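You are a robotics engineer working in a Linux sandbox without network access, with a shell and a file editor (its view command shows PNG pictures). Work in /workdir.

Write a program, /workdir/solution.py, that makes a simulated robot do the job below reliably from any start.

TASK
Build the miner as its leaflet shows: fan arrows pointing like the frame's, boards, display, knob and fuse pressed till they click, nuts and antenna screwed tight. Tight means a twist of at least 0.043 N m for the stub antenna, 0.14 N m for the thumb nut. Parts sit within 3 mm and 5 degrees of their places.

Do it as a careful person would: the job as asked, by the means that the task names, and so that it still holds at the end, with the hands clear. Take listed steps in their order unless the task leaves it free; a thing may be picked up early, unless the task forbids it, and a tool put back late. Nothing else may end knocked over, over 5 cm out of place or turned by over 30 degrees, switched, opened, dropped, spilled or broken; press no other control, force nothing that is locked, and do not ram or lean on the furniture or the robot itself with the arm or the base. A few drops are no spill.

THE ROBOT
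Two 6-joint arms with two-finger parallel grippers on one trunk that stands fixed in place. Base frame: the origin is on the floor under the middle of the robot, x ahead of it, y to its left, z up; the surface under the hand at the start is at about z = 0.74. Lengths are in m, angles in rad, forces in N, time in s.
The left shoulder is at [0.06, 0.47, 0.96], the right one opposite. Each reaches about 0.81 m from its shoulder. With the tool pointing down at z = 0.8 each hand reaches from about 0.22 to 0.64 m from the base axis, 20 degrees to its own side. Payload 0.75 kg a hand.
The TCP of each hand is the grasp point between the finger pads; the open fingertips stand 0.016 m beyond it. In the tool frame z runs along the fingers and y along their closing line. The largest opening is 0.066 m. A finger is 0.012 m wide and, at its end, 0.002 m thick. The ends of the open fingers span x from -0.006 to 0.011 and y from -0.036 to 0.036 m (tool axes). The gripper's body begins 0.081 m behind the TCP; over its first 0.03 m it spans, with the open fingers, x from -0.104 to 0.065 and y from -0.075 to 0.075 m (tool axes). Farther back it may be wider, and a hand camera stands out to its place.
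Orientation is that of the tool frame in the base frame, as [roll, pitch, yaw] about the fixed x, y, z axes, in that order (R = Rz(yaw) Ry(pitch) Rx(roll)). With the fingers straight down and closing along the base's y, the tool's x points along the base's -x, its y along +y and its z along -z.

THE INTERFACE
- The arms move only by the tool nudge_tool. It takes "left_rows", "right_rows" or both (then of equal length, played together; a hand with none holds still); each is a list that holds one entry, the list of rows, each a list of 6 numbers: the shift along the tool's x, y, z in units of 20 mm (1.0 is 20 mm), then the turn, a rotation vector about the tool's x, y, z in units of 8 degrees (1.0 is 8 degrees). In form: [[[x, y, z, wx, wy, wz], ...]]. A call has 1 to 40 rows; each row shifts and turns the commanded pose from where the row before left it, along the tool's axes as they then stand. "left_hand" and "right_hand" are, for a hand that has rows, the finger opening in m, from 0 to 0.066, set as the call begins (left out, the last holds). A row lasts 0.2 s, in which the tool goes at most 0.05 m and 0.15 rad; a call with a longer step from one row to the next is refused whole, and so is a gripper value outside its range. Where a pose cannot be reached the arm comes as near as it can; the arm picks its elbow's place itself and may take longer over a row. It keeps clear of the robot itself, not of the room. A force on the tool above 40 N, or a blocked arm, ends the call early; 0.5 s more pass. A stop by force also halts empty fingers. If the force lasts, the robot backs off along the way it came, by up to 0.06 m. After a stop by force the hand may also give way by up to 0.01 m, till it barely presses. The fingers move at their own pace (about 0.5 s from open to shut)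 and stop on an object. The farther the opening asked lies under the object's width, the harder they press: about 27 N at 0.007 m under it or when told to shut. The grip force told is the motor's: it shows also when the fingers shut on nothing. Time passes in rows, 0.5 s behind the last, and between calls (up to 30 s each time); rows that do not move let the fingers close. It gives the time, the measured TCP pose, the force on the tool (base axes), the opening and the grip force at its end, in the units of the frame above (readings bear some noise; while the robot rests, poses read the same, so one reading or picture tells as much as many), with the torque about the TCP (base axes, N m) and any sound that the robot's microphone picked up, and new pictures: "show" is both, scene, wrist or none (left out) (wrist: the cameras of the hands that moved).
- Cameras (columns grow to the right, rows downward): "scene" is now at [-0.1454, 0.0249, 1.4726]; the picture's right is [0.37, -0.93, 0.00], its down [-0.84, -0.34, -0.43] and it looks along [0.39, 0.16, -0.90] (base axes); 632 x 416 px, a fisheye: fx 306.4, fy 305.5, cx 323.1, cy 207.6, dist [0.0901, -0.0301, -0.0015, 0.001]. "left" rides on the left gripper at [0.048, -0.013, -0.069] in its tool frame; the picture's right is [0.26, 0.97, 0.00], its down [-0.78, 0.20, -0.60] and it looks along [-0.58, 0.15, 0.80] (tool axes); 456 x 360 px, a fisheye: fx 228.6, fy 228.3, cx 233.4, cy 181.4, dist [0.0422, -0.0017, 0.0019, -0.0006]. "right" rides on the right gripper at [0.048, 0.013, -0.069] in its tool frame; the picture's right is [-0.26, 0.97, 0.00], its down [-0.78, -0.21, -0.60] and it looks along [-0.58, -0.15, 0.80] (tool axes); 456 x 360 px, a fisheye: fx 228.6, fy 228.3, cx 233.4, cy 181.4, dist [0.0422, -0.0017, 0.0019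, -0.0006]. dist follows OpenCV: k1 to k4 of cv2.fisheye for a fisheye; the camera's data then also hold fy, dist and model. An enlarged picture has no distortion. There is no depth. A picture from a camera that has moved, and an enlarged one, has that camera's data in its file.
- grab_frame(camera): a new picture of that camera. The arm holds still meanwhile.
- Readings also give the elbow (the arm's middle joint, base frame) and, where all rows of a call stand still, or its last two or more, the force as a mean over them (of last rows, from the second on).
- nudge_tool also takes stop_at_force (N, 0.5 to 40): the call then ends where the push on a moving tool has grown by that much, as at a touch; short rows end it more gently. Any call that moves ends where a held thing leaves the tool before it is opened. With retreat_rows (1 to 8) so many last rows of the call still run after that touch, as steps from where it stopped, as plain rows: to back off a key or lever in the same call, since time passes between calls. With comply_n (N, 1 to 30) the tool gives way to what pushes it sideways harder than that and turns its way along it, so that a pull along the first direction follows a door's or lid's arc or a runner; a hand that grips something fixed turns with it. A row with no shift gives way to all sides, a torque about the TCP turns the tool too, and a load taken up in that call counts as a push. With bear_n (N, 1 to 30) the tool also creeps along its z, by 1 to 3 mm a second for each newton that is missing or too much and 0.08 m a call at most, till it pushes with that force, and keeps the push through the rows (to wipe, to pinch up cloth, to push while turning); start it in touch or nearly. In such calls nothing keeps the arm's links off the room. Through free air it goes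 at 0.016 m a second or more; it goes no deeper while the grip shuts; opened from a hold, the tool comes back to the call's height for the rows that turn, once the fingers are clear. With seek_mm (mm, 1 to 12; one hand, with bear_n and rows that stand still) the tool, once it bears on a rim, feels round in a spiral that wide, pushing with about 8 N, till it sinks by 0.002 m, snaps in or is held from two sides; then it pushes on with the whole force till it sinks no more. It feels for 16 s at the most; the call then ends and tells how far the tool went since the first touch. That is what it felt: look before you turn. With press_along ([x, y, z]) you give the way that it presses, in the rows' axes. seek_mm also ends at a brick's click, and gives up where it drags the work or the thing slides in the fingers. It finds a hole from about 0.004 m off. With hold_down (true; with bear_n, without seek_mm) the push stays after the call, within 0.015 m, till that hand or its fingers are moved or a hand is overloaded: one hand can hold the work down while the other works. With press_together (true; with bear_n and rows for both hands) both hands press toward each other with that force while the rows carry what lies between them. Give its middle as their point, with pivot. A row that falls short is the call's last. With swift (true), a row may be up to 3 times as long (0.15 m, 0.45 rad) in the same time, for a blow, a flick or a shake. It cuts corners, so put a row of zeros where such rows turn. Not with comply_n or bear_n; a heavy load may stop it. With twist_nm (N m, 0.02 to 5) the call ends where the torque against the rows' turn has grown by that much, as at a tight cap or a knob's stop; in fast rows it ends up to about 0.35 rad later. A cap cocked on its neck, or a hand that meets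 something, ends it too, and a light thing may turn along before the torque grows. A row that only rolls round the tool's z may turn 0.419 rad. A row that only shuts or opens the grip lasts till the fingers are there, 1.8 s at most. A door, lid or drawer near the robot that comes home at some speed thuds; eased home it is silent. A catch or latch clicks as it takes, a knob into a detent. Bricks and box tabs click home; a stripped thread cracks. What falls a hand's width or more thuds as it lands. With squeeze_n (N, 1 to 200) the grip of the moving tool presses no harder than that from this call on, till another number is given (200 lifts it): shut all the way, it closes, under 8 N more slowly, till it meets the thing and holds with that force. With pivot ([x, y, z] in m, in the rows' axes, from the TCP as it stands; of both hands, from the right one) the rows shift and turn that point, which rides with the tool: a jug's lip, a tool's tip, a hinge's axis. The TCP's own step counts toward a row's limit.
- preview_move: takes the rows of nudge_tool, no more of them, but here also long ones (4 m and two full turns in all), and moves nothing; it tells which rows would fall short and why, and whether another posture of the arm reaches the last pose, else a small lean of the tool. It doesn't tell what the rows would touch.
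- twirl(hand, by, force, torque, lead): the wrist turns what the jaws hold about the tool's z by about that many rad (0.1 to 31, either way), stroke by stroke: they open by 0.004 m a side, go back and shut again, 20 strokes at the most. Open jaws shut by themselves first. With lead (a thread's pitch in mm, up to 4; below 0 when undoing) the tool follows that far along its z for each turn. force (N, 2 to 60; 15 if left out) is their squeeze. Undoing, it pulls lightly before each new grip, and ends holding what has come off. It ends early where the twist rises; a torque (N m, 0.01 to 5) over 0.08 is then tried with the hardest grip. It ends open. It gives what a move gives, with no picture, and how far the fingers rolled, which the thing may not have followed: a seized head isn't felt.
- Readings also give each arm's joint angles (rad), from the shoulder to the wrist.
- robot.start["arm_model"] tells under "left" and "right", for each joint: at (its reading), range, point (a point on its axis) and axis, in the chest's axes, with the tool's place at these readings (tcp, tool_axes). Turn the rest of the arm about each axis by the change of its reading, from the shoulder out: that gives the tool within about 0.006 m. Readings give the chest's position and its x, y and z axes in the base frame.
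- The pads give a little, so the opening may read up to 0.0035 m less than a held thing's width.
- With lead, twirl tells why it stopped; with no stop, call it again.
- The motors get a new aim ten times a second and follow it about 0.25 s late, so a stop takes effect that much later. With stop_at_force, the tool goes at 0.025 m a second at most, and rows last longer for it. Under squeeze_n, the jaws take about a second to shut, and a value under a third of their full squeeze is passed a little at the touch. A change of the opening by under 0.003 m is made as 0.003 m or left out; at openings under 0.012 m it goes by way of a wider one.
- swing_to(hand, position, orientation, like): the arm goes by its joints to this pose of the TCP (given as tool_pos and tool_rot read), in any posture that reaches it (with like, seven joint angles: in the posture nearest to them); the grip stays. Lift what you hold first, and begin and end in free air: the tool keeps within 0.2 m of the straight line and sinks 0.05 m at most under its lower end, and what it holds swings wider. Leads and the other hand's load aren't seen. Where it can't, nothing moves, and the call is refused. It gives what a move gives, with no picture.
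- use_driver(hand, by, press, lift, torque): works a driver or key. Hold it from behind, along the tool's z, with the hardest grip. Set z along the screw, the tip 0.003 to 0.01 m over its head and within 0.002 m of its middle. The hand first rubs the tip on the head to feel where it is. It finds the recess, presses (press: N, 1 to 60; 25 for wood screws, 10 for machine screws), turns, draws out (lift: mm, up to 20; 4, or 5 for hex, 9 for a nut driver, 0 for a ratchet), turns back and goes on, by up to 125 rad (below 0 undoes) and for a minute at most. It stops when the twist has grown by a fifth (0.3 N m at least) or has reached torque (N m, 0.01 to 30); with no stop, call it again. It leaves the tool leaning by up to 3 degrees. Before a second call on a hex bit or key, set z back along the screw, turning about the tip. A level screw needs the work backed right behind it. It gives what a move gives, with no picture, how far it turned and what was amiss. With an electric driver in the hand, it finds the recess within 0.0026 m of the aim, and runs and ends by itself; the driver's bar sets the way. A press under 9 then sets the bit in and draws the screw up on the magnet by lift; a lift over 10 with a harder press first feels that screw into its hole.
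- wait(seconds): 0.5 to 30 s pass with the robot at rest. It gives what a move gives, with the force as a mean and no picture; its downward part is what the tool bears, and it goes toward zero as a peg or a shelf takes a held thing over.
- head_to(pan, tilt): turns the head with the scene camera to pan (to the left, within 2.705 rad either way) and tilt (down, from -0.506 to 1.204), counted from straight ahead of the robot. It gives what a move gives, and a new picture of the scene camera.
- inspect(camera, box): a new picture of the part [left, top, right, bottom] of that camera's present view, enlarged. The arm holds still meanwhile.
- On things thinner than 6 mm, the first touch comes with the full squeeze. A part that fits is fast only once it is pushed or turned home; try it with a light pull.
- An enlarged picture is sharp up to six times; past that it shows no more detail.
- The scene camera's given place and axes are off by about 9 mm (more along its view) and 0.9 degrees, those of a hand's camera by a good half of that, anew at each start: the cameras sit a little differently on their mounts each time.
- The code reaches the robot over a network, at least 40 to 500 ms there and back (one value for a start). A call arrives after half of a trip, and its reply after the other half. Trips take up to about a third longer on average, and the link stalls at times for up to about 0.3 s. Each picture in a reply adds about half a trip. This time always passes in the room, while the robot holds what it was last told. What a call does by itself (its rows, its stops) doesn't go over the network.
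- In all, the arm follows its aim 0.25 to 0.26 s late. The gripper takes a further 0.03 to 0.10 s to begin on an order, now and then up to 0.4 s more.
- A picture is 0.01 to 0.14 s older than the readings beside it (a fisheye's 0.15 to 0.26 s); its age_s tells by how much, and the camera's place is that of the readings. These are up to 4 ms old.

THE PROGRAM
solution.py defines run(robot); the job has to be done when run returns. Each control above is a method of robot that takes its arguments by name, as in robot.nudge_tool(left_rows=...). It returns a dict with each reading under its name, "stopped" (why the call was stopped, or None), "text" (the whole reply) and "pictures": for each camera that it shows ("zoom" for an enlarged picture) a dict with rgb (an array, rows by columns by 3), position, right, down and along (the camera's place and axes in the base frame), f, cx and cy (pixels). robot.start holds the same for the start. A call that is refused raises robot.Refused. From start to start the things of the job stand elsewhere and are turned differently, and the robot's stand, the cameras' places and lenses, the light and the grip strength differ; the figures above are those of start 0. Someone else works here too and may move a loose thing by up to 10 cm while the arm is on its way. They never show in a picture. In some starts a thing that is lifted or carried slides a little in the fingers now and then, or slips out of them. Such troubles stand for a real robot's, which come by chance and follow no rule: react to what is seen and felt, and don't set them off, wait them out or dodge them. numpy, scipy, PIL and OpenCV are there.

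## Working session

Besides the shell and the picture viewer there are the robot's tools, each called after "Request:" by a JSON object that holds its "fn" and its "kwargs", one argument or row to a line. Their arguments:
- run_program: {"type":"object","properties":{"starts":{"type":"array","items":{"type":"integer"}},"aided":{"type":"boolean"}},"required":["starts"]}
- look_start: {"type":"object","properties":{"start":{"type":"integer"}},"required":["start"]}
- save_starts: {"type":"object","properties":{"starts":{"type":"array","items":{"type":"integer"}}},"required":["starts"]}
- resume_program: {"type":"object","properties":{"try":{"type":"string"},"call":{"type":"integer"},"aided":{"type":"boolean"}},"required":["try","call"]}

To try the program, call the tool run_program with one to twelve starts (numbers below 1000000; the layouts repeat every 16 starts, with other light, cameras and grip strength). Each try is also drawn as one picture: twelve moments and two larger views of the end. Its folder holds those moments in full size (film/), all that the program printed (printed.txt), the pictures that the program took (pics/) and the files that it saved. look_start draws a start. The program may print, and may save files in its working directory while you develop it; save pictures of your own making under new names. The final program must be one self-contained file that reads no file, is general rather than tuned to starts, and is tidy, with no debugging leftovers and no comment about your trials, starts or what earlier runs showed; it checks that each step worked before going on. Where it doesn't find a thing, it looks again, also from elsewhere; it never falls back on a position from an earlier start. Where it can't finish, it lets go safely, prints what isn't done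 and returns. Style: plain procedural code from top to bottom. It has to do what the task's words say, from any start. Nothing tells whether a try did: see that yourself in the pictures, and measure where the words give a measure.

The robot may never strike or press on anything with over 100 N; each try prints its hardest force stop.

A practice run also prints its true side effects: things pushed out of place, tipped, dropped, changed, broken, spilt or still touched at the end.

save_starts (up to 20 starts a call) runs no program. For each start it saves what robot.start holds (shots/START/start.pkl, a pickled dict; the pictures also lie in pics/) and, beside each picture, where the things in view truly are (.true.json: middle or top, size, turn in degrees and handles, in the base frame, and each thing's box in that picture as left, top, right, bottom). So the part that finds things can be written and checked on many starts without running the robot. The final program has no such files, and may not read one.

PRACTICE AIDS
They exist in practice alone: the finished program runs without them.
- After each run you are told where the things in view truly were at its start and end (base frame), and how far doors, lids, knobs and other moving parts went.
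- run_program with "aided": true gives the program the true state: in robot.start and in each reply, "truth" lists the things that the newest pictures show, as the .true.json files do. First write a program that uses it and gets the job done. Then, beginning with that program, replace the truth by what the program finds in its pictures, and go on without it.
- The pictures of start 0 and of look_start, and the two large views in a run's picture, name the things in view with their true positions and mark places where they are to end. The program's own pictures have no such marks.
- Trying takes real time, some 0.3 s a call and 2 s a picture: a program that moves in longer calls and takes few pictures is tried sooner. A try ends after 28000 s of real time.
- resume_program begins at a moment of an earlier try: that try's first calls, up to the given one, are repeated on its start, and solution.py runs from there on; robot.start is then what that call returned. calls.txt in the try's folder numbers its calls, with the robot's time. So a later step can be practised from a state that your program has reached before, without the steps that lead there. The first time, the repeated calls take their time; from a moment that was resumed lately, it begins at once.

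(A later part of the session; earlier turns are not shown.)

```bash
cd /workdir && cat src/68_stock.py src/80_job.py
```

```text
# ---------------------------------------------------------------- keeping track of what lies where

def new_thing(name, T):
    k = KINDS.get(name)
    return Record(name=name, kind=k, model=(k or LOOKS[name]).model, T=on_table(k, T) if k else T, state="loose",
                  on_frame=pose(), rack=None, place=0, refits=0, tumbled=False)


DECK_TOP = TABLE + 86 * MM


def on_table(k, T):
    """The pose in which a thing seen at T rests on the bare table or deck, or T itself if it lies on something else."""
    for rest, turned, level in product(k.rests + k.falls, k.turns[:2], (TABLE, DECK_TOP)):
        upright = T @ inv(rest @ turned)
        if tilt(upright) < 3 * DEG and abs(upright[2, 3] - level) < 4 * MM:
            return pose((*upright[:2, 3], level), rz(heading(upright))) @ rest @ turned
    return T


def loose(job, name):
    return [t for t in job.things if t.name == name and t.state == "loose"]


def fitted(job, name):
    return [t for t in job.things if t.name == name and t.state == "fitted"]


def racked(job, rack):
    """The parts that stand in a rack, or in the frame."""
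    return [t for t in job.things if t.rack is rack]


def miner(job):
    return [t for frame in fitted(job, "frame") for t in [frame] + racked(job, frame)]


def lacking(job, name):
    """How many things of a sort have not been found."""
    return (LOOKS[name].count if name in LOOKS else len(KINDS[name].seats)) - sum(t.name == name for t in job.things)


def forget(job, thing):
    job.things = [t for t in job.things if t is not thing]


def lose(job, thing):
    forget(job, thing)
    job.lost.append(thing.name)


def in_view(job, skip=()):
    return [(STAND, pose())] + hands(job) + known_things(job, skip)


def look_for(job, name):
    """How to find a thing. One that has been lost may also have toppled."""
    return FALLEN_LOOKS.get(name, LOOKS.get(name)) if name in job.lost else LOOKS.get(name)


def check_known(job, shot):
    """Follows the loose things that have shifted a little, and forgets those that have gone."""
    for thing in [t for t in job.things if t.state == "loose" and look_for(job, t.name) and not t.rack]:
        look, known = look_for(job, thing.name), in_view(job, [thing])
        found = judged(shot, look, slid(shot, look, thing.T, 12, known)[1], known)
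        shift = norm(pixels(shot, apply(found.T, look.model.outline)) - pixels(shot, apply(thing.T, look.model.outline))).mean()
        if found.mark > look.enough and shift * shot.grain > 5 and look.sweep > 1:
            thing.T = new_thing(thing.name, found.T).T
        elif found.mark > look.enough and shift * shot.grain > 5:
            thing.T = pose((*found.T[:2, 3], thing.T[2, 3]), thing.T[:3, :3])
        elif found.mark < 0.6 * look.enough and likeness(shot, look.model, thing.T, known)[1] > 0.6:
            log('  gone', thing.name, found.mark)  #D
            forget(job, thing)


def move_group(group, T):
    """Takes over a new pose of the first of some things that stand together on the table."""
    change = pose((*T[:2, 3], 0), rz(heading(T) - heading(group[0].T))) @ pose((*-group[0].T[:2, 3], 0))
    for thing in group:
        thing.T = change @ thing.T


def check_group(job, shot, group):
    """Follows things that stand together, as the miner's or a rack's do, if they have been pushed elsewhere."""
    origin, known = group[0].T, in_view(job, group)
    look = looks_of("", model([s for t in group for s in placed(t.model, inv(origin) @ t.T)]), "", 0, 0, (0, 0, 0), 120, enough=0.42)
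    found = judged(shot, look, slid(shot, look, origin, 12, known)[1], known)
    if found.mark < look.enough:
        found = max(found, best_pose(shot, look, pixels(shot, origin[:3, 3]), known), key=lambda f: f.mark)
    log('  group', group[0].name, mmdeg(gap(origin, found.T)), found.mark)  #D
    if found.mark > 0.3 and norm(apply(found.T, look.model.outline) - apply(origin, look.model.outline)).max() > 6 * MM:
        move_group(group, found.T)
        job.doubt = 10


def racks(job):
    return [t for t in job.things if t.state == "fixed"]


def niches(job, k):
    """The empty places in the racks and in the miner that a part of this sort can drop into, each with its rack."""
    places = [(rack.T @ T, rack) for rack in racks(job) for name, T in RACKED[rack.name][1] if name == k.name]
    places += [(raised(base.T @ seat, 3 * bool(k.push or k.twist)), miner(job)[0]) for base in fitted(job, k.base) for seat in k.seats]
    return [(T, rack) for T, rack in places if all(norm((t.T - T)[:3, 3]) > 8 * MM for t in job.things if t.kind is k)]


def check_niches(job, shot, k):
    for T, rack in niches(job, k):
        found = fit(k.model, T, spread(2, 1.5), shot, 5, in_view(job))
        log('   niche', k.name, mmdeg(gap(T, found.T)), round(found.score, 2), found.count)  #D
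        if lacking(job, k.name) and found.score > 0.45 and found.count > 60 and norm((found.T - T)[:3, 3]) < 6 * MM:
            job.things.append(new_thing(k.name, T))
            job.things[-1].rack = rack


def add_missing(job, shot):
    for k in KINDS.values():
        if k.base and lacking(job, k.name) and (k.name in job.lost or not k.rests):
            check_niches(job, shot, k)
    for name in dict.fromkeys([*LOOKS, *job.lost]):
        look = look_for(job, name)
        for T in search(shot, look, in_view(job), lacking(job, name)) if look and lacking(job, name) else ():
            job.things.append(new_thing(name, T))
            job.things[-1].tumbled = name in job.lost
            if name in RACKED:
                unpack(job, job.things[-1])


def unpack(job, rack):
    """Takes a rack apart into itself and the parts that stand in it."""
    rack.model, parts = RACKED[rack.name]
    rack.T, rack.state = pose((*rack.T[:2, 3], TABLE), rz(heading(rack.T))), "fixed"
    for name, T in parts:
        job.things.append(new_thing(name, rack.T @ T))
        job.things[-1].rack = rack


def walls(outline, leaflet):
    """Tall boxes behind those sides of an outline that face the robot. The leaflet leans back; stacked cartons may jut out."""
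    boxes = []
    for a, b in zip(outline, np.roll(outline, -1, axis=0)):
        length, along = norm(b - a) / MM, unit(b - a)
        if length > 30 and along[1] < -0.6:
            boxes.append((model([box(WHITE, 0, length, 0 if leaflet else -8, 120, 0, 280)]),
                          pose((*a, TABLE), rz(np.arctan2(along[1], along[0])) @ rx(-18 * DEG * leaflet))))
    return boxes


def map_the_rest(job, shot):
    """Puts boxes round whatever else stands on the mat, and notes the places that the picture does not make clear."""
    places = np.moveaxis(np.mgrid[0.2:0.84:0.004, -0.66:0.66:0.004, TABLE:TABLE + 0.5][..., 0], 0, -1)
    uv = pixels(shot, places).astype(np.float32)
    mat, red, hidden = (cv2.remap(mask.astype(np.uint8), uv, None, cv2.INTER_NEAREST)
                        for mask in (shot.shades == 0, shot.shades == SHADES.index("red"), cover(shot, in_view(job))))
    table = cv2.fillConvexPoly(np.zeros_like(mat), cv2.convexHull(cv2.findNonZero(cv2.erode(mat, np.ones((5, 5))))), 1)
    strange = cv2.morphologyEx(table & ~mat & ~hidden & 1, cv2.MORPH_OPEN, np.ones((3, 3)))
    job.scenery, job.strange = [], []
    for contour in cv2.findContours(strange, cv2.RETR_EXTERNAL, cv2.CHAIN_APPROX_SIMPLE)[0]:
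        points = places[contour[:, 0, 1], contour[:, 0, 0], :2].astype(np.float32)
        if points[:, 0].max() > 0.78:
            leaflet = cv2.mean(red, cv2.drawContours(np.zeros_like(red), [contour], 0, 1, -1))[0] < 0.1
            job.scenery += walls(cv2.approxPolyDP(cv2.convexHull(points), 0.008, True)[:, 0], leaflet)
        else:
            (x, y), (length, width), angle = cv2.minAreaRect(points / np.float32(MM))
            job.scenery.append((model([box(WHITE, -length / 2, length / 2, -width / 2, width / 2, 0, 12)]), at(x, y, TABLE / MM, rz(angle * DEG))))
            job.strange.append((x * MM, y * MM, TABLE))
    blind = raised(pose(places[::5, ::5][(table & hidden)[::5, ::5] > 0]), 8)[:, :3, 3]
    job.blind = blind[(distances(blind, obstacles(job)) > 8 * MM) & (np.abs(blind[:, 0] - 0.5) < 0.25)]


def survey(job):
    """Parks the arms and brings the list of things up to date by the head's camera."""
    park(job)
    shot = sort_colours(panorama(job))
    groups = [[rack] + racked(job, rack) for rack in racks(job)]
    for group in filter(None, groups + [miner(job)]):
        check_group(job, shot, group)
    check_known(job, shot)
    add_missing(job, shot)
    map_the_rest(job, shot)
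    job.surveyed = True
    log_survey(job, shot)  #D


def look_around(job, name):
    """Looks with the hands' cameras where the head sees badly, till no thing of this sort is lacking."""
    likely = job.strange + [apply(T, KINDS[name].model.middle) for T, _ in (niches(job, KINDS[name]) if name in KINDS else ())]
    places = np.array([*np.repeat(np.reshape(likely, (-1, 3)), 20, axis=0), *job.blind])
    while len(places) and lacking(job, name):
        near = norm(places[:, None] - places) < 0.1
        near = near[near.sum(1).argmax()]
        points, places = np.unique(places[near], axis=0), places[~near]
        arm = job.arms[int(points[:, 1].mean() < 0)]
        watch(job, arm, points[::len(points) // 8 + 1], [other(job, arm).q], 70, (0.22, 0.27, 0.33))
        shot = shoot(job, arm.eye, points, 70)
        if shot:
            add_missing(job, sort_colours(shot))
            log_survey(job, shot)  #D


def shows_arrow(job, eye, fan, T):
    """Whether a camera sees the dark arrow on top of a fan that is taken to be at T; None if it cannot see that side."""
    side = np.moveaxis(np.mgrid[-6:7, -9:10, 60:61], 0, -1)[:, :, 0] * MM
    facing = unit(eye_pose(eye)[:3, 3] - apply(T, side[6, 9])) @ T[:3, 2] > 0.25
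    shot = shoot(job, eye, apply(T, FAN.outline)) if facing else None
    if shot is None:
        return None
    known = in_view(job, [fan])
    T = fit(FAN, T, spread(3, 2), shot, 8, known).T
    uv = np.clip(pixels(shot, apply(T, side)), 0, shot.size - 1)
    if (cast([(FAN, T), *known], shot, uv.reshape(-1, 2))[2] != 0).mean() > 0.2:
        return None
    light = shot.rgb[uv[..., 1].astype(int), uv[..., 0].astype(int)].mean((0, 2))
    log('  arrow?', eye.name, T[:3, 2], light.round()); show('arrow', shot, [(FAN, T)])  #D
    return light[6:13].min() < 0.75 * min(light[:3].mean(), light[-3:].mean())


def find_arrow(job, fan):
    """Finds out on which of its four sides a fan that has tumbled has its arrow."""
    arm, unseen = job.arms[int(fan.T[1, 3] < 0)], []
    for T in sorted(fan.T @ FAN_ROLLS, key=lambda T: T[:3, 2] @ (1, 0, -2)):
        shown = shows_arrow(job, job.head, fan, T)
        if shown is None and T[2, 2] > -0.5:
            watch(job, arm, apply(T, np.array([(0, y, 56) for y in (-8, 0, 8)]) * MM), [other(job, arm).q], 40)
            shown = shows_arrow(job, arm.eye, fan, T)
        if shown:
            unseen = [T]
            break
        unseen += [T] * (shown is None)
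    fan.T, fan.tumbled = (unseen or [fan.T])[-1], False

# ---------------------------------------------------------------- the job

COVERS = ("deck", "control board")


def carry_out(job, plan):
    if np.isinf(plan.cost):
        raise Trouble("no hand can take the part where it has to go")
    log('PLAN', plan.action.__name__, plan.thing.name, plan.arm.name, {k: v for k, v in vars(plan).items() if k in ('grasp', 'next_grasp', 'room')}, 'cost', round(plan.cost, 1), plan.thing.T[:2, 3], [getattr(plan, k)[:3, 3] for k in ('spot', 'meeting') if hasattr(plan, k)])  #D
    job.surveyed = False
    if plan.thing.state == "loose" and plan.action not in (shove, screw_on):
        pick(job, plan)
    plan.action(job, plan)


def lying_on(job, thing):
    above = apply(thing.T, thing.kind.dots) + np.arange(2, 30, 3)[:, None, None] * MM * UP
    return [t for name in COVERS for t in loose(job, name)
            if t is not thing and thing.name != "deck" and distances(above, [(t.model, t.T)]).min() < 1 * MM]


def hindrances(job, name):
    """The loose parts that may hide or hem in the parts of this sort, the likeliest first."""
    if not loose(job, name):
        return [t for cover_name in COVERS for t in loose(job, cover_name) if on_table(t.kind, t.T) is t.T]
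    dots = np.vstack([apply(t.T, t.kind.dots) for t in loose(job, name)])
    movable = [t for t in job.things if t.state == "loose" and t.name != name and t.kind and t.kind.rests]
    gaps = [distances(dots, [(t.model, t.T)]).min() for t in movable]
    return [t for part in loose(job, name) for t in lying_on(job, part)] + [movable[i] for i in np.argsort(gaps) if gaps[i] < 45 * MM]


def next_plan(job, name):
    """The next move toward fitting a part of this sort. Any move but the fitting itself needs a fresh survey of the table."""
    for held in [arm.held for arm in job.arms if arm.held]:
        plan = best_plan(job, [held]) if held.name == name else NO_PLAN
        return aside_plan(job, held) if np.isinf(plan.cost) else plan
    if not loose(job, name) and job.surveyed:
        look_around(job, name)
    for thing in filter(on_its_thread, loose(job, name)):
        return direct_plan(job, thing)
    for fan in [t for t in loose(job, name) if t.name == "fan" and t.tumbled]:
        find_arrow(job, fan)
    free = [t for t in loose(job, name) if t.rack is miner(job)[0]] or [t for t in loose(job, name) if not lying_on(job, t)]
    plan = best_plan(job, free) if job.surveyed else cheapest(direct_plan(job, thing) for thing in free)
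    if not job.surveyed and plan.cost > FERRY_COST:
        survey(job)
        return next_plan(job, name)
    for thing in hindrances(job, name) + free:
        if np.isinf(plan.cost):
            plan = aside_plan(job, thing, [(thing.model, thing.T)])
    if np.isinf(plan.cost):
        plan = cheapest(shove_plan(job, thing) for thing in free if not thing.rack)
    if np.isinf(plan.cost):
        job.lost.append(name)
        raise Trouble(("no hand can take the %s to its place" if loose(job, name) else "a %s is not to be found") % name)
    return plan


def free_racks(job):
    """Draws a rack away from the robot's stand if the fingers could not get at all that is in it."""
    for rack in [t for t in racks(job) if len(racked(job, t)) > 1]:
        parts = racked(job, rack)
        lacks = STAND.high[0] + 37 * MM - min(t.T[0, 3] for t in parts)
        if lacks > 0:
            shifts = min(lacks + 6 * MM, 32 * MM) * np.array([(1, y, 0) for y in (0, 0.5, -0.5, 0.9, -0.9)])
            room = footprint_room(table_map(obstacles(job, [rack] + parts)[1:]), rack.model, shifted(rack.T, shifts))
            plan = easiest_pick(job, max(parts, key=lambda t: t.T[0, 3]))
            log('DRAW', rack.name, shifts[np.minimum(room, 10 * MM).argmax()] / MM, room / MM)  #D
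            draw_rack(job, plan, shifts[np.minimum(room, 10 * MM).argmax()])


def find_frame(job):
    for held in [arm.held for arm in job.arms if arm.held]:
        carry_out(job, aside_plan(job, held))
    if not job.surveyed:
        survey(job)
    look_around(job, "frame")
    if lacking(job, "frame"):
        raise Trouble("the frame is not to be found")
    return loose(job, "frame")[0]


def get_ready(job):
    """Learns the errors of arms and cameras, and then takes stock of the table."""
    for arm in sorted(job.arms, key=lambda a: -a.side * tool(a)[1, 3]):
        glide(job, arm, PARKED)
    frame = find_frame(job)
    for arm in job.arms:
        sight_fingers(job, arm)
    learn_errors(job, frame, 9)
    job.things = [frame]
    survey(job)
    for name in RACKED:
        look_around(job, name)
    stage(job, 'ready')  #D


def set_up_frame(job):
    """Brings the frame to where both hands reach it, first clearing that place."""
    frame = find_frame(job)
    free_racks(job)
    place, done = work_place(job, frame), []
    for thing in [t for part in place.first for t in lying_on(job, part) + [part]]:
        if not any(thing is t for t in done):
            carry_out(job, aside_plan(job, thing, [(MINER, place.T)]))
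            done.append(thing)
    if place.new:
        carry_out(job, ferry_plan(job, frame, place.T[None], lambda spots, scene: np.zeros(1)))
    if norm((frame.T - landmark(job, job.mark))[:3, 3]) > 20 * MM:
        learn_errors(job, frame, 4)
    frame.state = "fitted"
    stage(job, 'frame')  #D


def fit_all(job, k):
    for _ in range(16):
        if not free_seats(job, k):
            return
        carry_out(job, next_plan(job, k.name))
        stage(job, k.name.replace(' ', ''))  #D
    raise Stuck("no hand can take the %s to its place" % k.name)


def get_clear(job):
    """Takes the hands up from whatever they are at, opening those that pinch something without carrying it."""
    for arm in job.arms:
        if not arm.held and arm.squeeze > 5 and arm.opening > 0.35:
            set_fingers(job, arm, arm.opening + 10, rows=3)
        lift_clear(job, arm, 0)


def persevere(job, step, *arguments):
    """Does a step of the job. After each mishap it gets clear, takes a fresh look at the table and goes on from there."""
    for attempt in range(7):
        try:
            if attempt:
                get_clear(job)
                survey(job)
            return step(job, *arguments)
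        except Trouble as trouble:
            job.trouble = str(trouble)
            log('TROUBLE', trouble); stage(job, 'trouble')  #D
    raise Stuck(job.trouble)


def withdraw(job):
    """Sets down what the hands hold and parks them. If there is no way to do that, they just open."""
    try:
        get_clear(job)
        for held in [arm.held for arm in job.arms if arm.held]:
            carry_out(job, aside_plan(job, held))
        park(job)
    except (Trouble, job.robot.Refused):
        for arm in job.arms:
            set_fingers(job, arm, arm.opening + 12)


def run(robot):
    job = new_job(robot)
    try:
        persevere(job, get_ready)
        persevere(job, set_up_frame)
        for k in list(KINDS.values())[1:]:
            persevere(job, fit_all, k)
    except (Stuck, robot.Refused) as reason:
        print("Stopped:", reason)
        log('STUCK', reason)  #D
    withdraw(job)
    undone = ["%s (%d)" % (k.name, len(free_seats(job, k))) for k in KINDS.values() if free_seats(job, k)]
    print("Not fitted: " + ", ".join(undone) if undone else "The miner is built.")
```

```bash
cd /workdir && cat src/72_choose.py
```

```text
# ---------------------------------------------------------------- choosing hand, grasp and place

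FERRY_COST, NO_PLAN = 5.0, Record(cost=np.inf, action=None)
CELL, CORNER = 2 * MM, np.array([0.0, -0.8])


def strain(arm, T):
    """How awkward it is to hold the tool at the poses T; infinite where the arm cannot."""
    q = posture(arm, T)
    lean, spare = np.arccos(np.clip(-T[..., 2, 2], -1, 1)), leeway(arm, q)
    cost = (lean / (25 * DEG)) ** 2 + (np.maximum(0.95 - q[..., 2], 0) / 0.33) ** 2 + (np.maximum(0.2 - spare, 0) / 0.15) ** 2
    return np.where(spare > 0.02, cost, np.inf)


def least_opening(width):
    return np.clip(width + 7, 13, 66)


def hold_costs(arm, k, places, above, scene=None, usable=True):
    """The cost of each grasp (columns) of a part at each place (rows) and `above` it, with its room in the scene."""
    cost = np.full((len(places), len(k.grasps)), np.inf)
    for g in np.flatnonzero(usable & ((places[:, 2, :3] @ k.grasps[:, :3, 2].T).min(0) < -0.4)):
        T = places @ k.grasps[g]
        cost[:, g] = strain(arm, np.array([T, raised(T, above)])).max(0)
    for width in np.unique(k.widths) if scene is not None else ():
        i, g = np.nonzero(np.isfinite(cost) & (k.widths == width))
        if len(i):
            room = hand_room(arm, places[i] @ k.grasps[g], least_opening(width), scene)
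            cost[i, g] += np.where(room > 0.1 * MM, (np.maximum(3 * MM - room, 0) / (3 * MM)) ** 2, np.inf)
    return cost + 2.0 * ~k.fine


def clearance(thing):
    """How high over its grasp the hand has to be for the fingertips to pass over a thing."""
    return (thing.model.high[2] - (thing.kind.grasps[0] @ FINGERTIPS)[2, 3]) / MM + 20


SKEWS = np.array([0, 18, -18, 36, -36]) * DEG


def starts(thing):
    """The turns in which a thing can be taken. A small one may also be taken askew, as it swings round between the fingers."""
    k = thing.kind
    if thing.rack or len(k.turns) > 2 or norm(k.model.high - k.model.low) > 0.1:
        return k.turns
    pivots = (thing.T @ k.turns @ k.grasps[0] @ FINGERTIPS)[:, :3, 3]
    return np.concatenate([inv(thing.T) @ pose(pivots, rz(a)) @ pose(-pivots) @ thing.T @ k.turns for a in SKEWS])


def failures(arm, k):
    """How often each grasp has failed. They count against it, so that a new try goes differently."""
    return np.array([arm.failed[k.name, g] for g in range(len(k.grasps))])


def holder_of(job, thing):
    """The holder in which a fuse stands, if any. It may be wedged there, and comes out best when taken by its ends, from the side."""
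    upright = thing.name == "fuse" and tilt(thing.T) < 10 * DEG
    return next((t for t in loose(job, "holder") if upright and distances(thing.T[:3, 3], [(t.model, t.T)]) < 3 * MM), None)


def pick_costs(job, arm, thing, scene=None):
    """The cost of each grasp (columns) of a thing in each of its starts (rows)."""
    k = thing.kind
    if thing.state == "held":
        return np.where((np.arange(len(k.grasps)) == arm.grasp) & (arm.held is thing), 0, np.inf)[None]
    scene = obstacles(job, [thing]) if scene is None else scene
    costs = hold_costs(arm, k, thing.T @ starts(thing), clearance(thing), scene)
    skews = np.abs(SKEWS[np.arange(len(costs)) // len(k.turns), None])
    costs += np.where((skews > 0) & (k.widths > 12), np.inf, skews / (5 * DEG))
    if holder_of(job, thing):
        costs += 20 * ((k.widths < 12) | (k.grasps[:, 2, 2] < -0.8) | ~k.fine)
    return costs + 2 * failures(arm, k)


def cramp(arm, k, T):
    """The cost of fitting a part with the arm nearly stretched out, or with the hand too near the stand to push."""
    corners = hand_model(arm.side, 20).corners[-32:]
    room = distances(carried(raised(T, -k.push), corners), [(STAND, pose())]).min(-1)
    return (np.maximum(12 * MM - room, 0) / (10 * MM)) ** 2 + (np.maximum(0.8 - posture(arm, T)[:, 2], 0) / 0.1) ** 2


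def seat_costs(arm, k, seats, scene=None):
    """The cost of each grasp (last axis) in each turn of a part on each of the seats."""
    places = raised(seats[:, None] @ k.turns, k.drop)
    usable = k.fine & ((k.twist == 0) | (k.grasps[:, 2, 2] < -0.999))
    cost = hold_costs(arm, k, places.reshape(-1, 4, 4), k.depth + 14, scene, usable).reshape(len(seats), len(k.turns), -1)
    seat, turn, g = np.nonzero(np.isfinite(cost))
    cost[seat, turn, g] += cramp(arm, k, places[seat, turn] @ k.grasps[g])
    if k.twist and len(k.turns) > 2:
        cost += np.abs(STROKE - arm.side * posture(arm, places[:, :, None] @ k.grasps)[..., 5]) / 2
    return cost


def free_seats(job, k):
    taken = [t.place for t in fitted(job, k.name)]
    return [n for n in range(len(k.seats)) if n not in taken]


def on_its_thread(thing):
    return bool(thing.rack and thing.kind.twist)


def seats_for(job, thing):
    """The seats that a thing may go to."""
    k = thing.kind
    nearest = norm((fitted(job, k.base)[0].T @ k.seats - thing.T)[:, :3, 3]).argmin()
    return [nearest] if on_its_thread(thing) else free_seats(job, k)


def seat_options(job, arm, thing):
    k = thing.kind
    seats = fitted(job, k.base)[0].T @ k.seats[seats_for(job, thing)]
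    return seat_costs(arm, k, seats, obstacles(job, [thing])) + failures(arm, k)


def easiest_pick(job, thing):
    costs = np.array([pick_costs(job, arm, thing) for arm in job.arms])
    arm, start, g = np.unravel_index(costs.argmin(), costs.shape)
    if np.isinf(costs.min()):
        raise Trouble("no hand can take the %s" % thing.name)
    return Record(thing=thing, arm=job.arms[arm], grasp=g, start=starts(thing)[start])


def direct_plan(job, thing):
    """The easiest way to take a thing to a seat in one go. Each try that has failed in the present hold counts against that."""
    plans = []
    for arm in job.arms:
        picks, seats = pick_costs(job, arm, thing), seat_options(job, arm, thing)
        picks += 3 * arm.tries ** 2 * (arm.held is thing)
        g = (picks.min(0) + 1.5 * seats.min((0, 1))).argmin()
        place, turned = np.unravel_index(seats[..., g].argmin(), seats.shape[:2])
        plans.append(Record(thing=thing, arm=arm, grasp=g, cost=picks[:, g].min() + 1.5 * seats[..., g].min(),
                            start=starts(thing)[picks[:, g].argmin()], action=screw_on if on_its_thread(thing) else fit_part,
                            place=seats_for(job, thing)[place], turned=thing.kind.turns[turned]))
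    return cheapest(plans)


def table_map(scene):
    """How far each cell of the table is from the things of a scene."""
    free = np.ones((500, 800), np.uint8)
    for m, T in scene:
        cells = np.round((apply(T, m.outline)[:, :2] - CORNER) / CELL).astype(np.int32)
        cv2.fillConvexPoly(free, cv2.convexHull(cells[:, ::-1].copy()), 0)
    return cv2.distanceTransform(free, cv2.DIST_L2, 5) * CELL


def footprint_room(table, m, places):
    sides = [np.linspace(a, b, int((b - a) / (12 * MM)) + 2) for a, b in zip(m.low, m.high)]
    points = np.array(np.meshgrid(sides[0], sides[1], sides[2][[0, -1]])).reshape(3, -1).T
    cells = np.round((carried(places, points)[..., :2] - CORNER) / CELL).astype(int)
    return table[tuple(np.moveaxis(np.clip(cells, 0, np.array(table.shape) - 1), -1, 0))].min(-1)


def table_spots(xs, ys, turns):
    x, y, yaw = (a.ravel() for a in np.meshgrid(xs, ys, np.arange(turns) * 2 * np.pi / turns))
    return pose(np.c_[x, y, np.full(len(x), TABLE)], rz(yaw))


@lru_cache(None)
def off_table(side, name, level):
    """Which grasps of a part keep the hand off the table. `level` is that row of the part's pose which gives heights."""
    hands = (hand_dots(side, round(least_opening(width))) for width in KINDS[name].widths)
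    return np.array([(apply(G, dots) @ level[:3] + level[3] - extra).min() > TABLE + 0.1 * MM
                     for G, (dots, extra) in zip(KINDS[name].grasps, hands)])


def spot_costs(arm, thing, spots, scene=None, usable=True):
    """The cost of each grasp (columns) of a thing on each spot (rows) of the table, which is taken as bare without a scene."""
    usable = usable & off_table(arm.side, thing.name, tuple(spots[0, 2].round(5)))
    return hold_costs(arm, thing.kind, spots, clearance(thing), scene, usable)


def crowding(room):
    return (np.maximum(55 * MM - room, 0) / (25 * MM)) ** 2


def ferry_plan(job, thing, spots, later, reserved=()):
    """The easiest way to set a thing down on one of the spots; later(spots, scene) is what each will cost afterwards."""
    scene = obstacles(job, [thing]) + list(reserved)
    room, on_deck = footprint_room(table_map(scene), thing.model, spots), spots[:, 2, 3] > DECK_TOP - 5 * MM
    awkward = np.where(on_deck, 7, crowding(room)) + 2 * norm(spots[:, :2, 3] - thing.T[:2, 3])
    spots, awkward = spots[on_deck | (room > 14 * MM)], awkward[on_deck | (room > 14 * MM)]
    picks = [(arm, pick_costs(job, arm, thing)) for arm in job.arms]
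    picks = [(arm, costs) for arm, costs in picks if np.isfinite(costs).any() and len(spots)]
    options, extra = [], later(spots, None) + awkward if picks else 0
    for arm, costs in picks:
        both = costs.min(0) + spot_costs(arm, thing, spots, None, np.isfinite(costs.min(0)))
        options += [(least, n, arm, costs) for n, least in enumerate(both.min(1) + extra)]
    best = NO_PLAN
    for count, (least, n, arm, costs) in enumerate(sorted(options, key=lambda o: o[0])):
        if least >= best.cost - 0.3 or count > (3000 if best is NO_PLAN else 150):
            break
        cost = costs.min(0) + spot_costs(arm, thing, spots[n:n + 1], scene, np.isfinite(costs.min(0)))[0] + awkward[n]
        cost += later(spots[n:n + 1], scene) if cost.min() < best.cost else 0
        if cost.min() < best.cost:
            g = cost.argmin()
            best = Record(thing=thing, arm=arm, grasp=g, start=starts(thing)[costs[:, g].argmin()], cost=cost[g],
                          action=set_down, spot=spots[n])
    return best


def resting_spots(rest):
    return table_spots(np.arange(0.25, 0.58, 0.025), np.arange(-0.45, 0.46, 0.03), 12) @ rest


def staging_spots(job, k):
    """Where a part may wait for a new grasp: on the table, or, if it is small, on one of two bare places of the deck."""
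    small = (k.model.high - k.model.low)[:2].max() < 21 * MM
    on_deck = [deck.T @ at(x, y, 2, rz(np.arange(24) * 15 * DEG)) @ k.rests[0]
               for deck in fitted(job, "deck") if small for x, y in ((-58, -6), (50, 8))]
    return np.concatenate([resting_spots(k.rests[0]), *on_deck])


def some_turns(k):
    return k.turns[::max(len(k.turns) // 6, 1)]


def onward_costs(job, thing, seats):
    """Tells what it costs to take a thing from a spot onward, given the cost of each grasp there for each arm."""
    return lambda spots, scene: np.min([(spot_costs(arm, thing, spots @ turned, scene, np.isfinite(seat)) + 1.5 * seat).min(1)
                                        for arm, seat in zip(job.arms, seats) for turned in some_turns(thing.kind)], axis=0)


def aside_plan(job, thing, reserved=()):
    """The easiest way to put a thing where it is handy and in nobody's way, if need be lying as it fell."""
    plan = NO_PLAN
    for rest in thing.kind.rests + thing.kind.falls:
        if plan is NO_PLAN:
            plan = ferry_plan(job, thing, resting_spots(rest), onward_costs(job, thing, (0, 0)), reserved)
    return plan


def passing_room(mover, hold, width, still, its_hold, its_width):
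    """The room that a hand has, on its way to or from a hold on a part, beside the other hand that holds the part."""
    body = [(hand_model(still.side, round(its_width)), its_hold)]
    ways = ((width, 0), (least_opening(width + 5), 0), (least_opening(width + 5), 12), (least_opening(width + 5), 28))
    return min((distances(apply(hold @ at(z=-back), dots), body) - extra).min()
               for dots, extra, back in [(*hand_dots(mover.side, round(opening)), back) for opening, back in ways])


def meeting_costs(arm, T, back):
    """The cost of each tool pose in mid air, to which the hand has to come from its own side and from `back` behind it."""
    cost, facing = np.full(len(T), np.inf), (arm.side * T[:, 1, 2] < -0.1) & (T[:, 2, 2] < 0.2)
    cost[facing] = np.maximum(strain(arm, T[facing]), strain(arm, T[facing] @ at(z=-back)))
    return cost


def handover_plan(job, thing, giver):
    """The easiest way for a hand to pass a thing to the other one, so that this holds it as its seat needs."""
    k, taker, scene = thing.kind, other(job, giver), obstacles(job, [thing])
    picks, seats = pick_costs(job, giver, thing), seat_options(job, taker, thing).min((0, 1))
    places = np.array(np.meshgrid((0.36, 0.46), (-0.12, 0, 0.12), (0.92, 1.0, 1.08))).reshape(3, -1).T
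    meetings = pose(np.repeat(places, 1500, axis=0), Rotation.random(1500 * len(places), random_state=0).as_matrix())
    risk = 10 * (meetings[:, 2, 3] - 0.92) + crowding(footprint_room(table_map(scene), KNOB, meetings)) / 2
    meetings = meetings @ pose(-k.model.middle)
    gives = [(g, meeting_costs(giver, meetings @ k.grasps[g], 40) + picks[:, g].min() + risk)
             for g in np.flatnonzero(np.isfinite(picks.min(0)))]
    takes = [(h, turned, meeting_costs(taker, meetings @ turned @ k.grasps[h], clearance(thing) + 30) + 1.5 * seats[h])
             for h in np.flatnonzero(np.isfinite(seats)) for turned in some_turns(k) if gives]
    best = NO_PLAN
    for (g, give), (h, turned, take) in sorted(product(gives, takes), key=lambda pair: (pair[0][-1] + pair[1][-1]).min()):
        if (give + take).min() >= best.cost:
            break
        holds = (giver, k.grasps[g], k.widths[g]), (taker, turned @ k.grasps[h], k.widths[h])
        room = min(passing_room(*holds[0], *holds[1]), passing_room(*holds[1], *holds[0]))
        order = np.argsort(give + take)[:30 * (room > 1.5 * MM)]
        cost = (give + take)[order] + (max(12 * MM - room, 0) / (3 * MM)) ** 2
        if len(order) and cost[0] < best.cost:
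            cost[np.any([hand_room(arm, meetings[order] @ hold, 66, scene) < 25 * MM for arm, hold, _ in holds], axis=0)] = np.inf
            if cost.min() < best.cost:
                best = Record(thing=thing, arm=giver, grasp=g, start=starts(thing)[picks[:, g].argmin()], cost=cost.min(),
                              action=hand_over, meeting=meetings[order[cost.argmin()]], turned=turned, next_grasp=h)
                best.room = room  #D
    return best


def shove_plan(job, thing):
    """The easiest way to push a thing over the table, with shut fingers, to where there is more room round it."""
    scene, dots, best = obstacles(job, [thing]), apply(thing.T, thing.kind.dots), NO_PLAN
    table, later = table_map(scene), onward_costs(job, thing, (0, 0))
    yaw, lean = (a.ravel() for a in np.meshgrid(np.arange(0, 360, 15) * DEG, np.array(LEANS) * DEG))
    for way in rz(np.arange(0, 360, 15) * DEG)[:, :, 0]:
        steps = np.arange(0, 71, 10)[:, None] * MM * way
        room = footprint_room(table, thing.model, shifted(thing.T, steps))
        if room.min() < min(room[0] - 2 * MM, 10 * MM):
            continue
        behind = dots.mean(0) + (((dots - dots.mean(0)) @ way).min() - 10 * MM) * way
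        T = raised(pose((*behind[:2], TABLE), pointing_down(yaw, lean)), 1 + 5 * np.abs(np.sin(lean))) @ inv(FINGERTIPS)
        outcome = min(later(shifted(thing.T, steps[-2:-1]), scene)[0], 12) + 3 * crowding(room[-2])
        for arm in job.arms:
            cost = outcome + np.max([strain(arm, at_once) for at_once in (raised(T, 40), T, shifted(T, steps[-1]))], axis=0)
            for i in np.argsort(cost)[:np.sum(cost < best.cost)]:
                down = hand_room(arm, raised(T[i], np.array([2, 12, 25, 40])), 0, obstacles(job)).min()
                if down > 2 * MM and hand_room(arm, raised(shifted(T[i], steps), 2), 0, scene).min() > 2 * MM:
                    best = Record(thing=thing, arm=arm, cost=cost[i], action=shove, behind=T[i], shift=steps[-1])
                    break
    return best


def cheapest(plans):
    return min(plans, key=lambda plan: plan.cost, default=NO_PLAN)


def best_plan(job, things):
    """The easiest next move toward fitting one of these things: straight to a seat, to a handier spot, or to the other hand."""
    plan = cheapest(direct_plan(job, thing) for thing in things)
    for thing in [t for t in things if t.kind.rests and plan.cost > FERRY_COST]:
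        seats = [seat_options(job, arm, thing).min((0, 1)) + FERRY_COST / 1.5 for arm in job.arms]
        plan = cheapest([plan, ferry_plan(job, thing, staging_spots(job, thing.kind), onward_costs(job, thing, seats))])
    if np.isinf(plan.cost):
        plan = cheapest(handover_plan(job, thing, arm) for thing in things if thing.kind.falls for arm in job.arms)
    return plan


def seats_on_frame(k):
    return k.seats if k.base == "frame" else seats_on_frame(KINDS[k.base])[0] @ k.seats


def work_costs(job, places):
    """How hard the whole job would be with the frame at each of these places."""
    total = np.zeros(len(places))
    for k in list(KINDS.values())[1:]:
        seats = (places[:, None] @ seats_on_frame(k)).reshape(-1, 4, 4)
        plain = Record(**{**vars(k), "turns": k.turns[:2]})
        costs = 1.5 * np.stack([seat_costs(arm, plain, seats).min(1).reshape(len(places), len(k.seats), -1) for arm in job.arms], 2)
        picks = [np.array([pick_costs(job, arm, t, []).min(0) for arm in job.arms]) for t in job.things if t.kind is k]
        picks += [np.array([[FERRY_COST], [0.0]])] * (len(k.seats) - len(picks))
        each = [(costs + (np.minimum(p, p.min() + FERRY_COST + 1) if k.rests else p)).min((2, 3)) for p in picks]
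        total += np.min([sum(np.minimum(e[:, n], 100) for e, n in zip(each, order))
                         for order in permutations(range(len(k.seats)))], axis=0)
    return total


MINER = model([box(BLACK, -85, 85, -48, 48, 0, 100), box(BLACK, -38, 34, -36, 34, 100, 115), box(BLACK, -71, -57, 17, 31, 100, 146)])


def can_take(job, thing, scene, ways=1):
    return sum(np.isfinite(pick_costs(job, arm, thing, scene)).sum() for arm in job.arms) >= ways


def work_place(job, frame):
    """Where the frame is best built on, and the loose parts that have to be moved first. Its own place is the first in line."""
    parts = [t for t in job.things if t is not frame and t.kind and t.kind.rests]
    fixed = obstacles(job, parts + [frame])
    places = table_spots(np.arange(0.26, 0.47, 0.02), np.arange(-0.08, 0.17, 0.02), 24)
    places = np.r_[frame.T[None], places[footprint_room(table_map(fixed), FRAME, places) > 20 * MM]]
    room = footprint_room(table_map(fixed), FRAME, places)
    near = np.array([footprint_room(table_map([(t.model, t.T)]), FRAME, places) < 30 * MM for t in parts]).reshape(-1, len(places))
    near[:, 0] = False
    picks = [pick_costs(job, arm, frame).min(0) for arm in job.arms]
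    least = work_costs(job, places) + (np.maximum(45 * MM - room, 0) / (15 * MM)) ** 2 + 4 * near.sum(0)
    least[1:] += 3 + np.min([(p + spot_costs(arm, frame, places[1:])).min(1) for arm, p in zip(job.arms, picks)], axis=0)
    best, handy = NO_PLAN, [can_take(job, t, fixed) for t in parts]
    for n in np.argsort(least)[:60]:
        if least[n] >= best.cost:
            break
        if n and np.isinf([p + spot_costs(arm, frame, places[n:n + 1], fixed) for arm, p in zip(job.arms, picks)]).all():
            continue
        first = [t for t, flags, free in zip(parts, near, handy)
                 if flags[n] or (free and not can_take(job, t, fixed + [(MINER, places[n])], 2))]
        stuck = [t for t in first if not can_take(job, t, fixed + [(FRAME, frame.T)])]
        cost = least[n] + 4 * (len(first) - near[:, n].sum()) + 50 * len(stuck)
        if cost < best.cost:
            best = Record(cost=cost, T=places[n], new=n > 0, first=first)
    log('work place', best.T[:2, 3], heading(best.T) / DEG, best.cost, 'stay', least[0], [t.name for t in best.first])  #D
    return best
```

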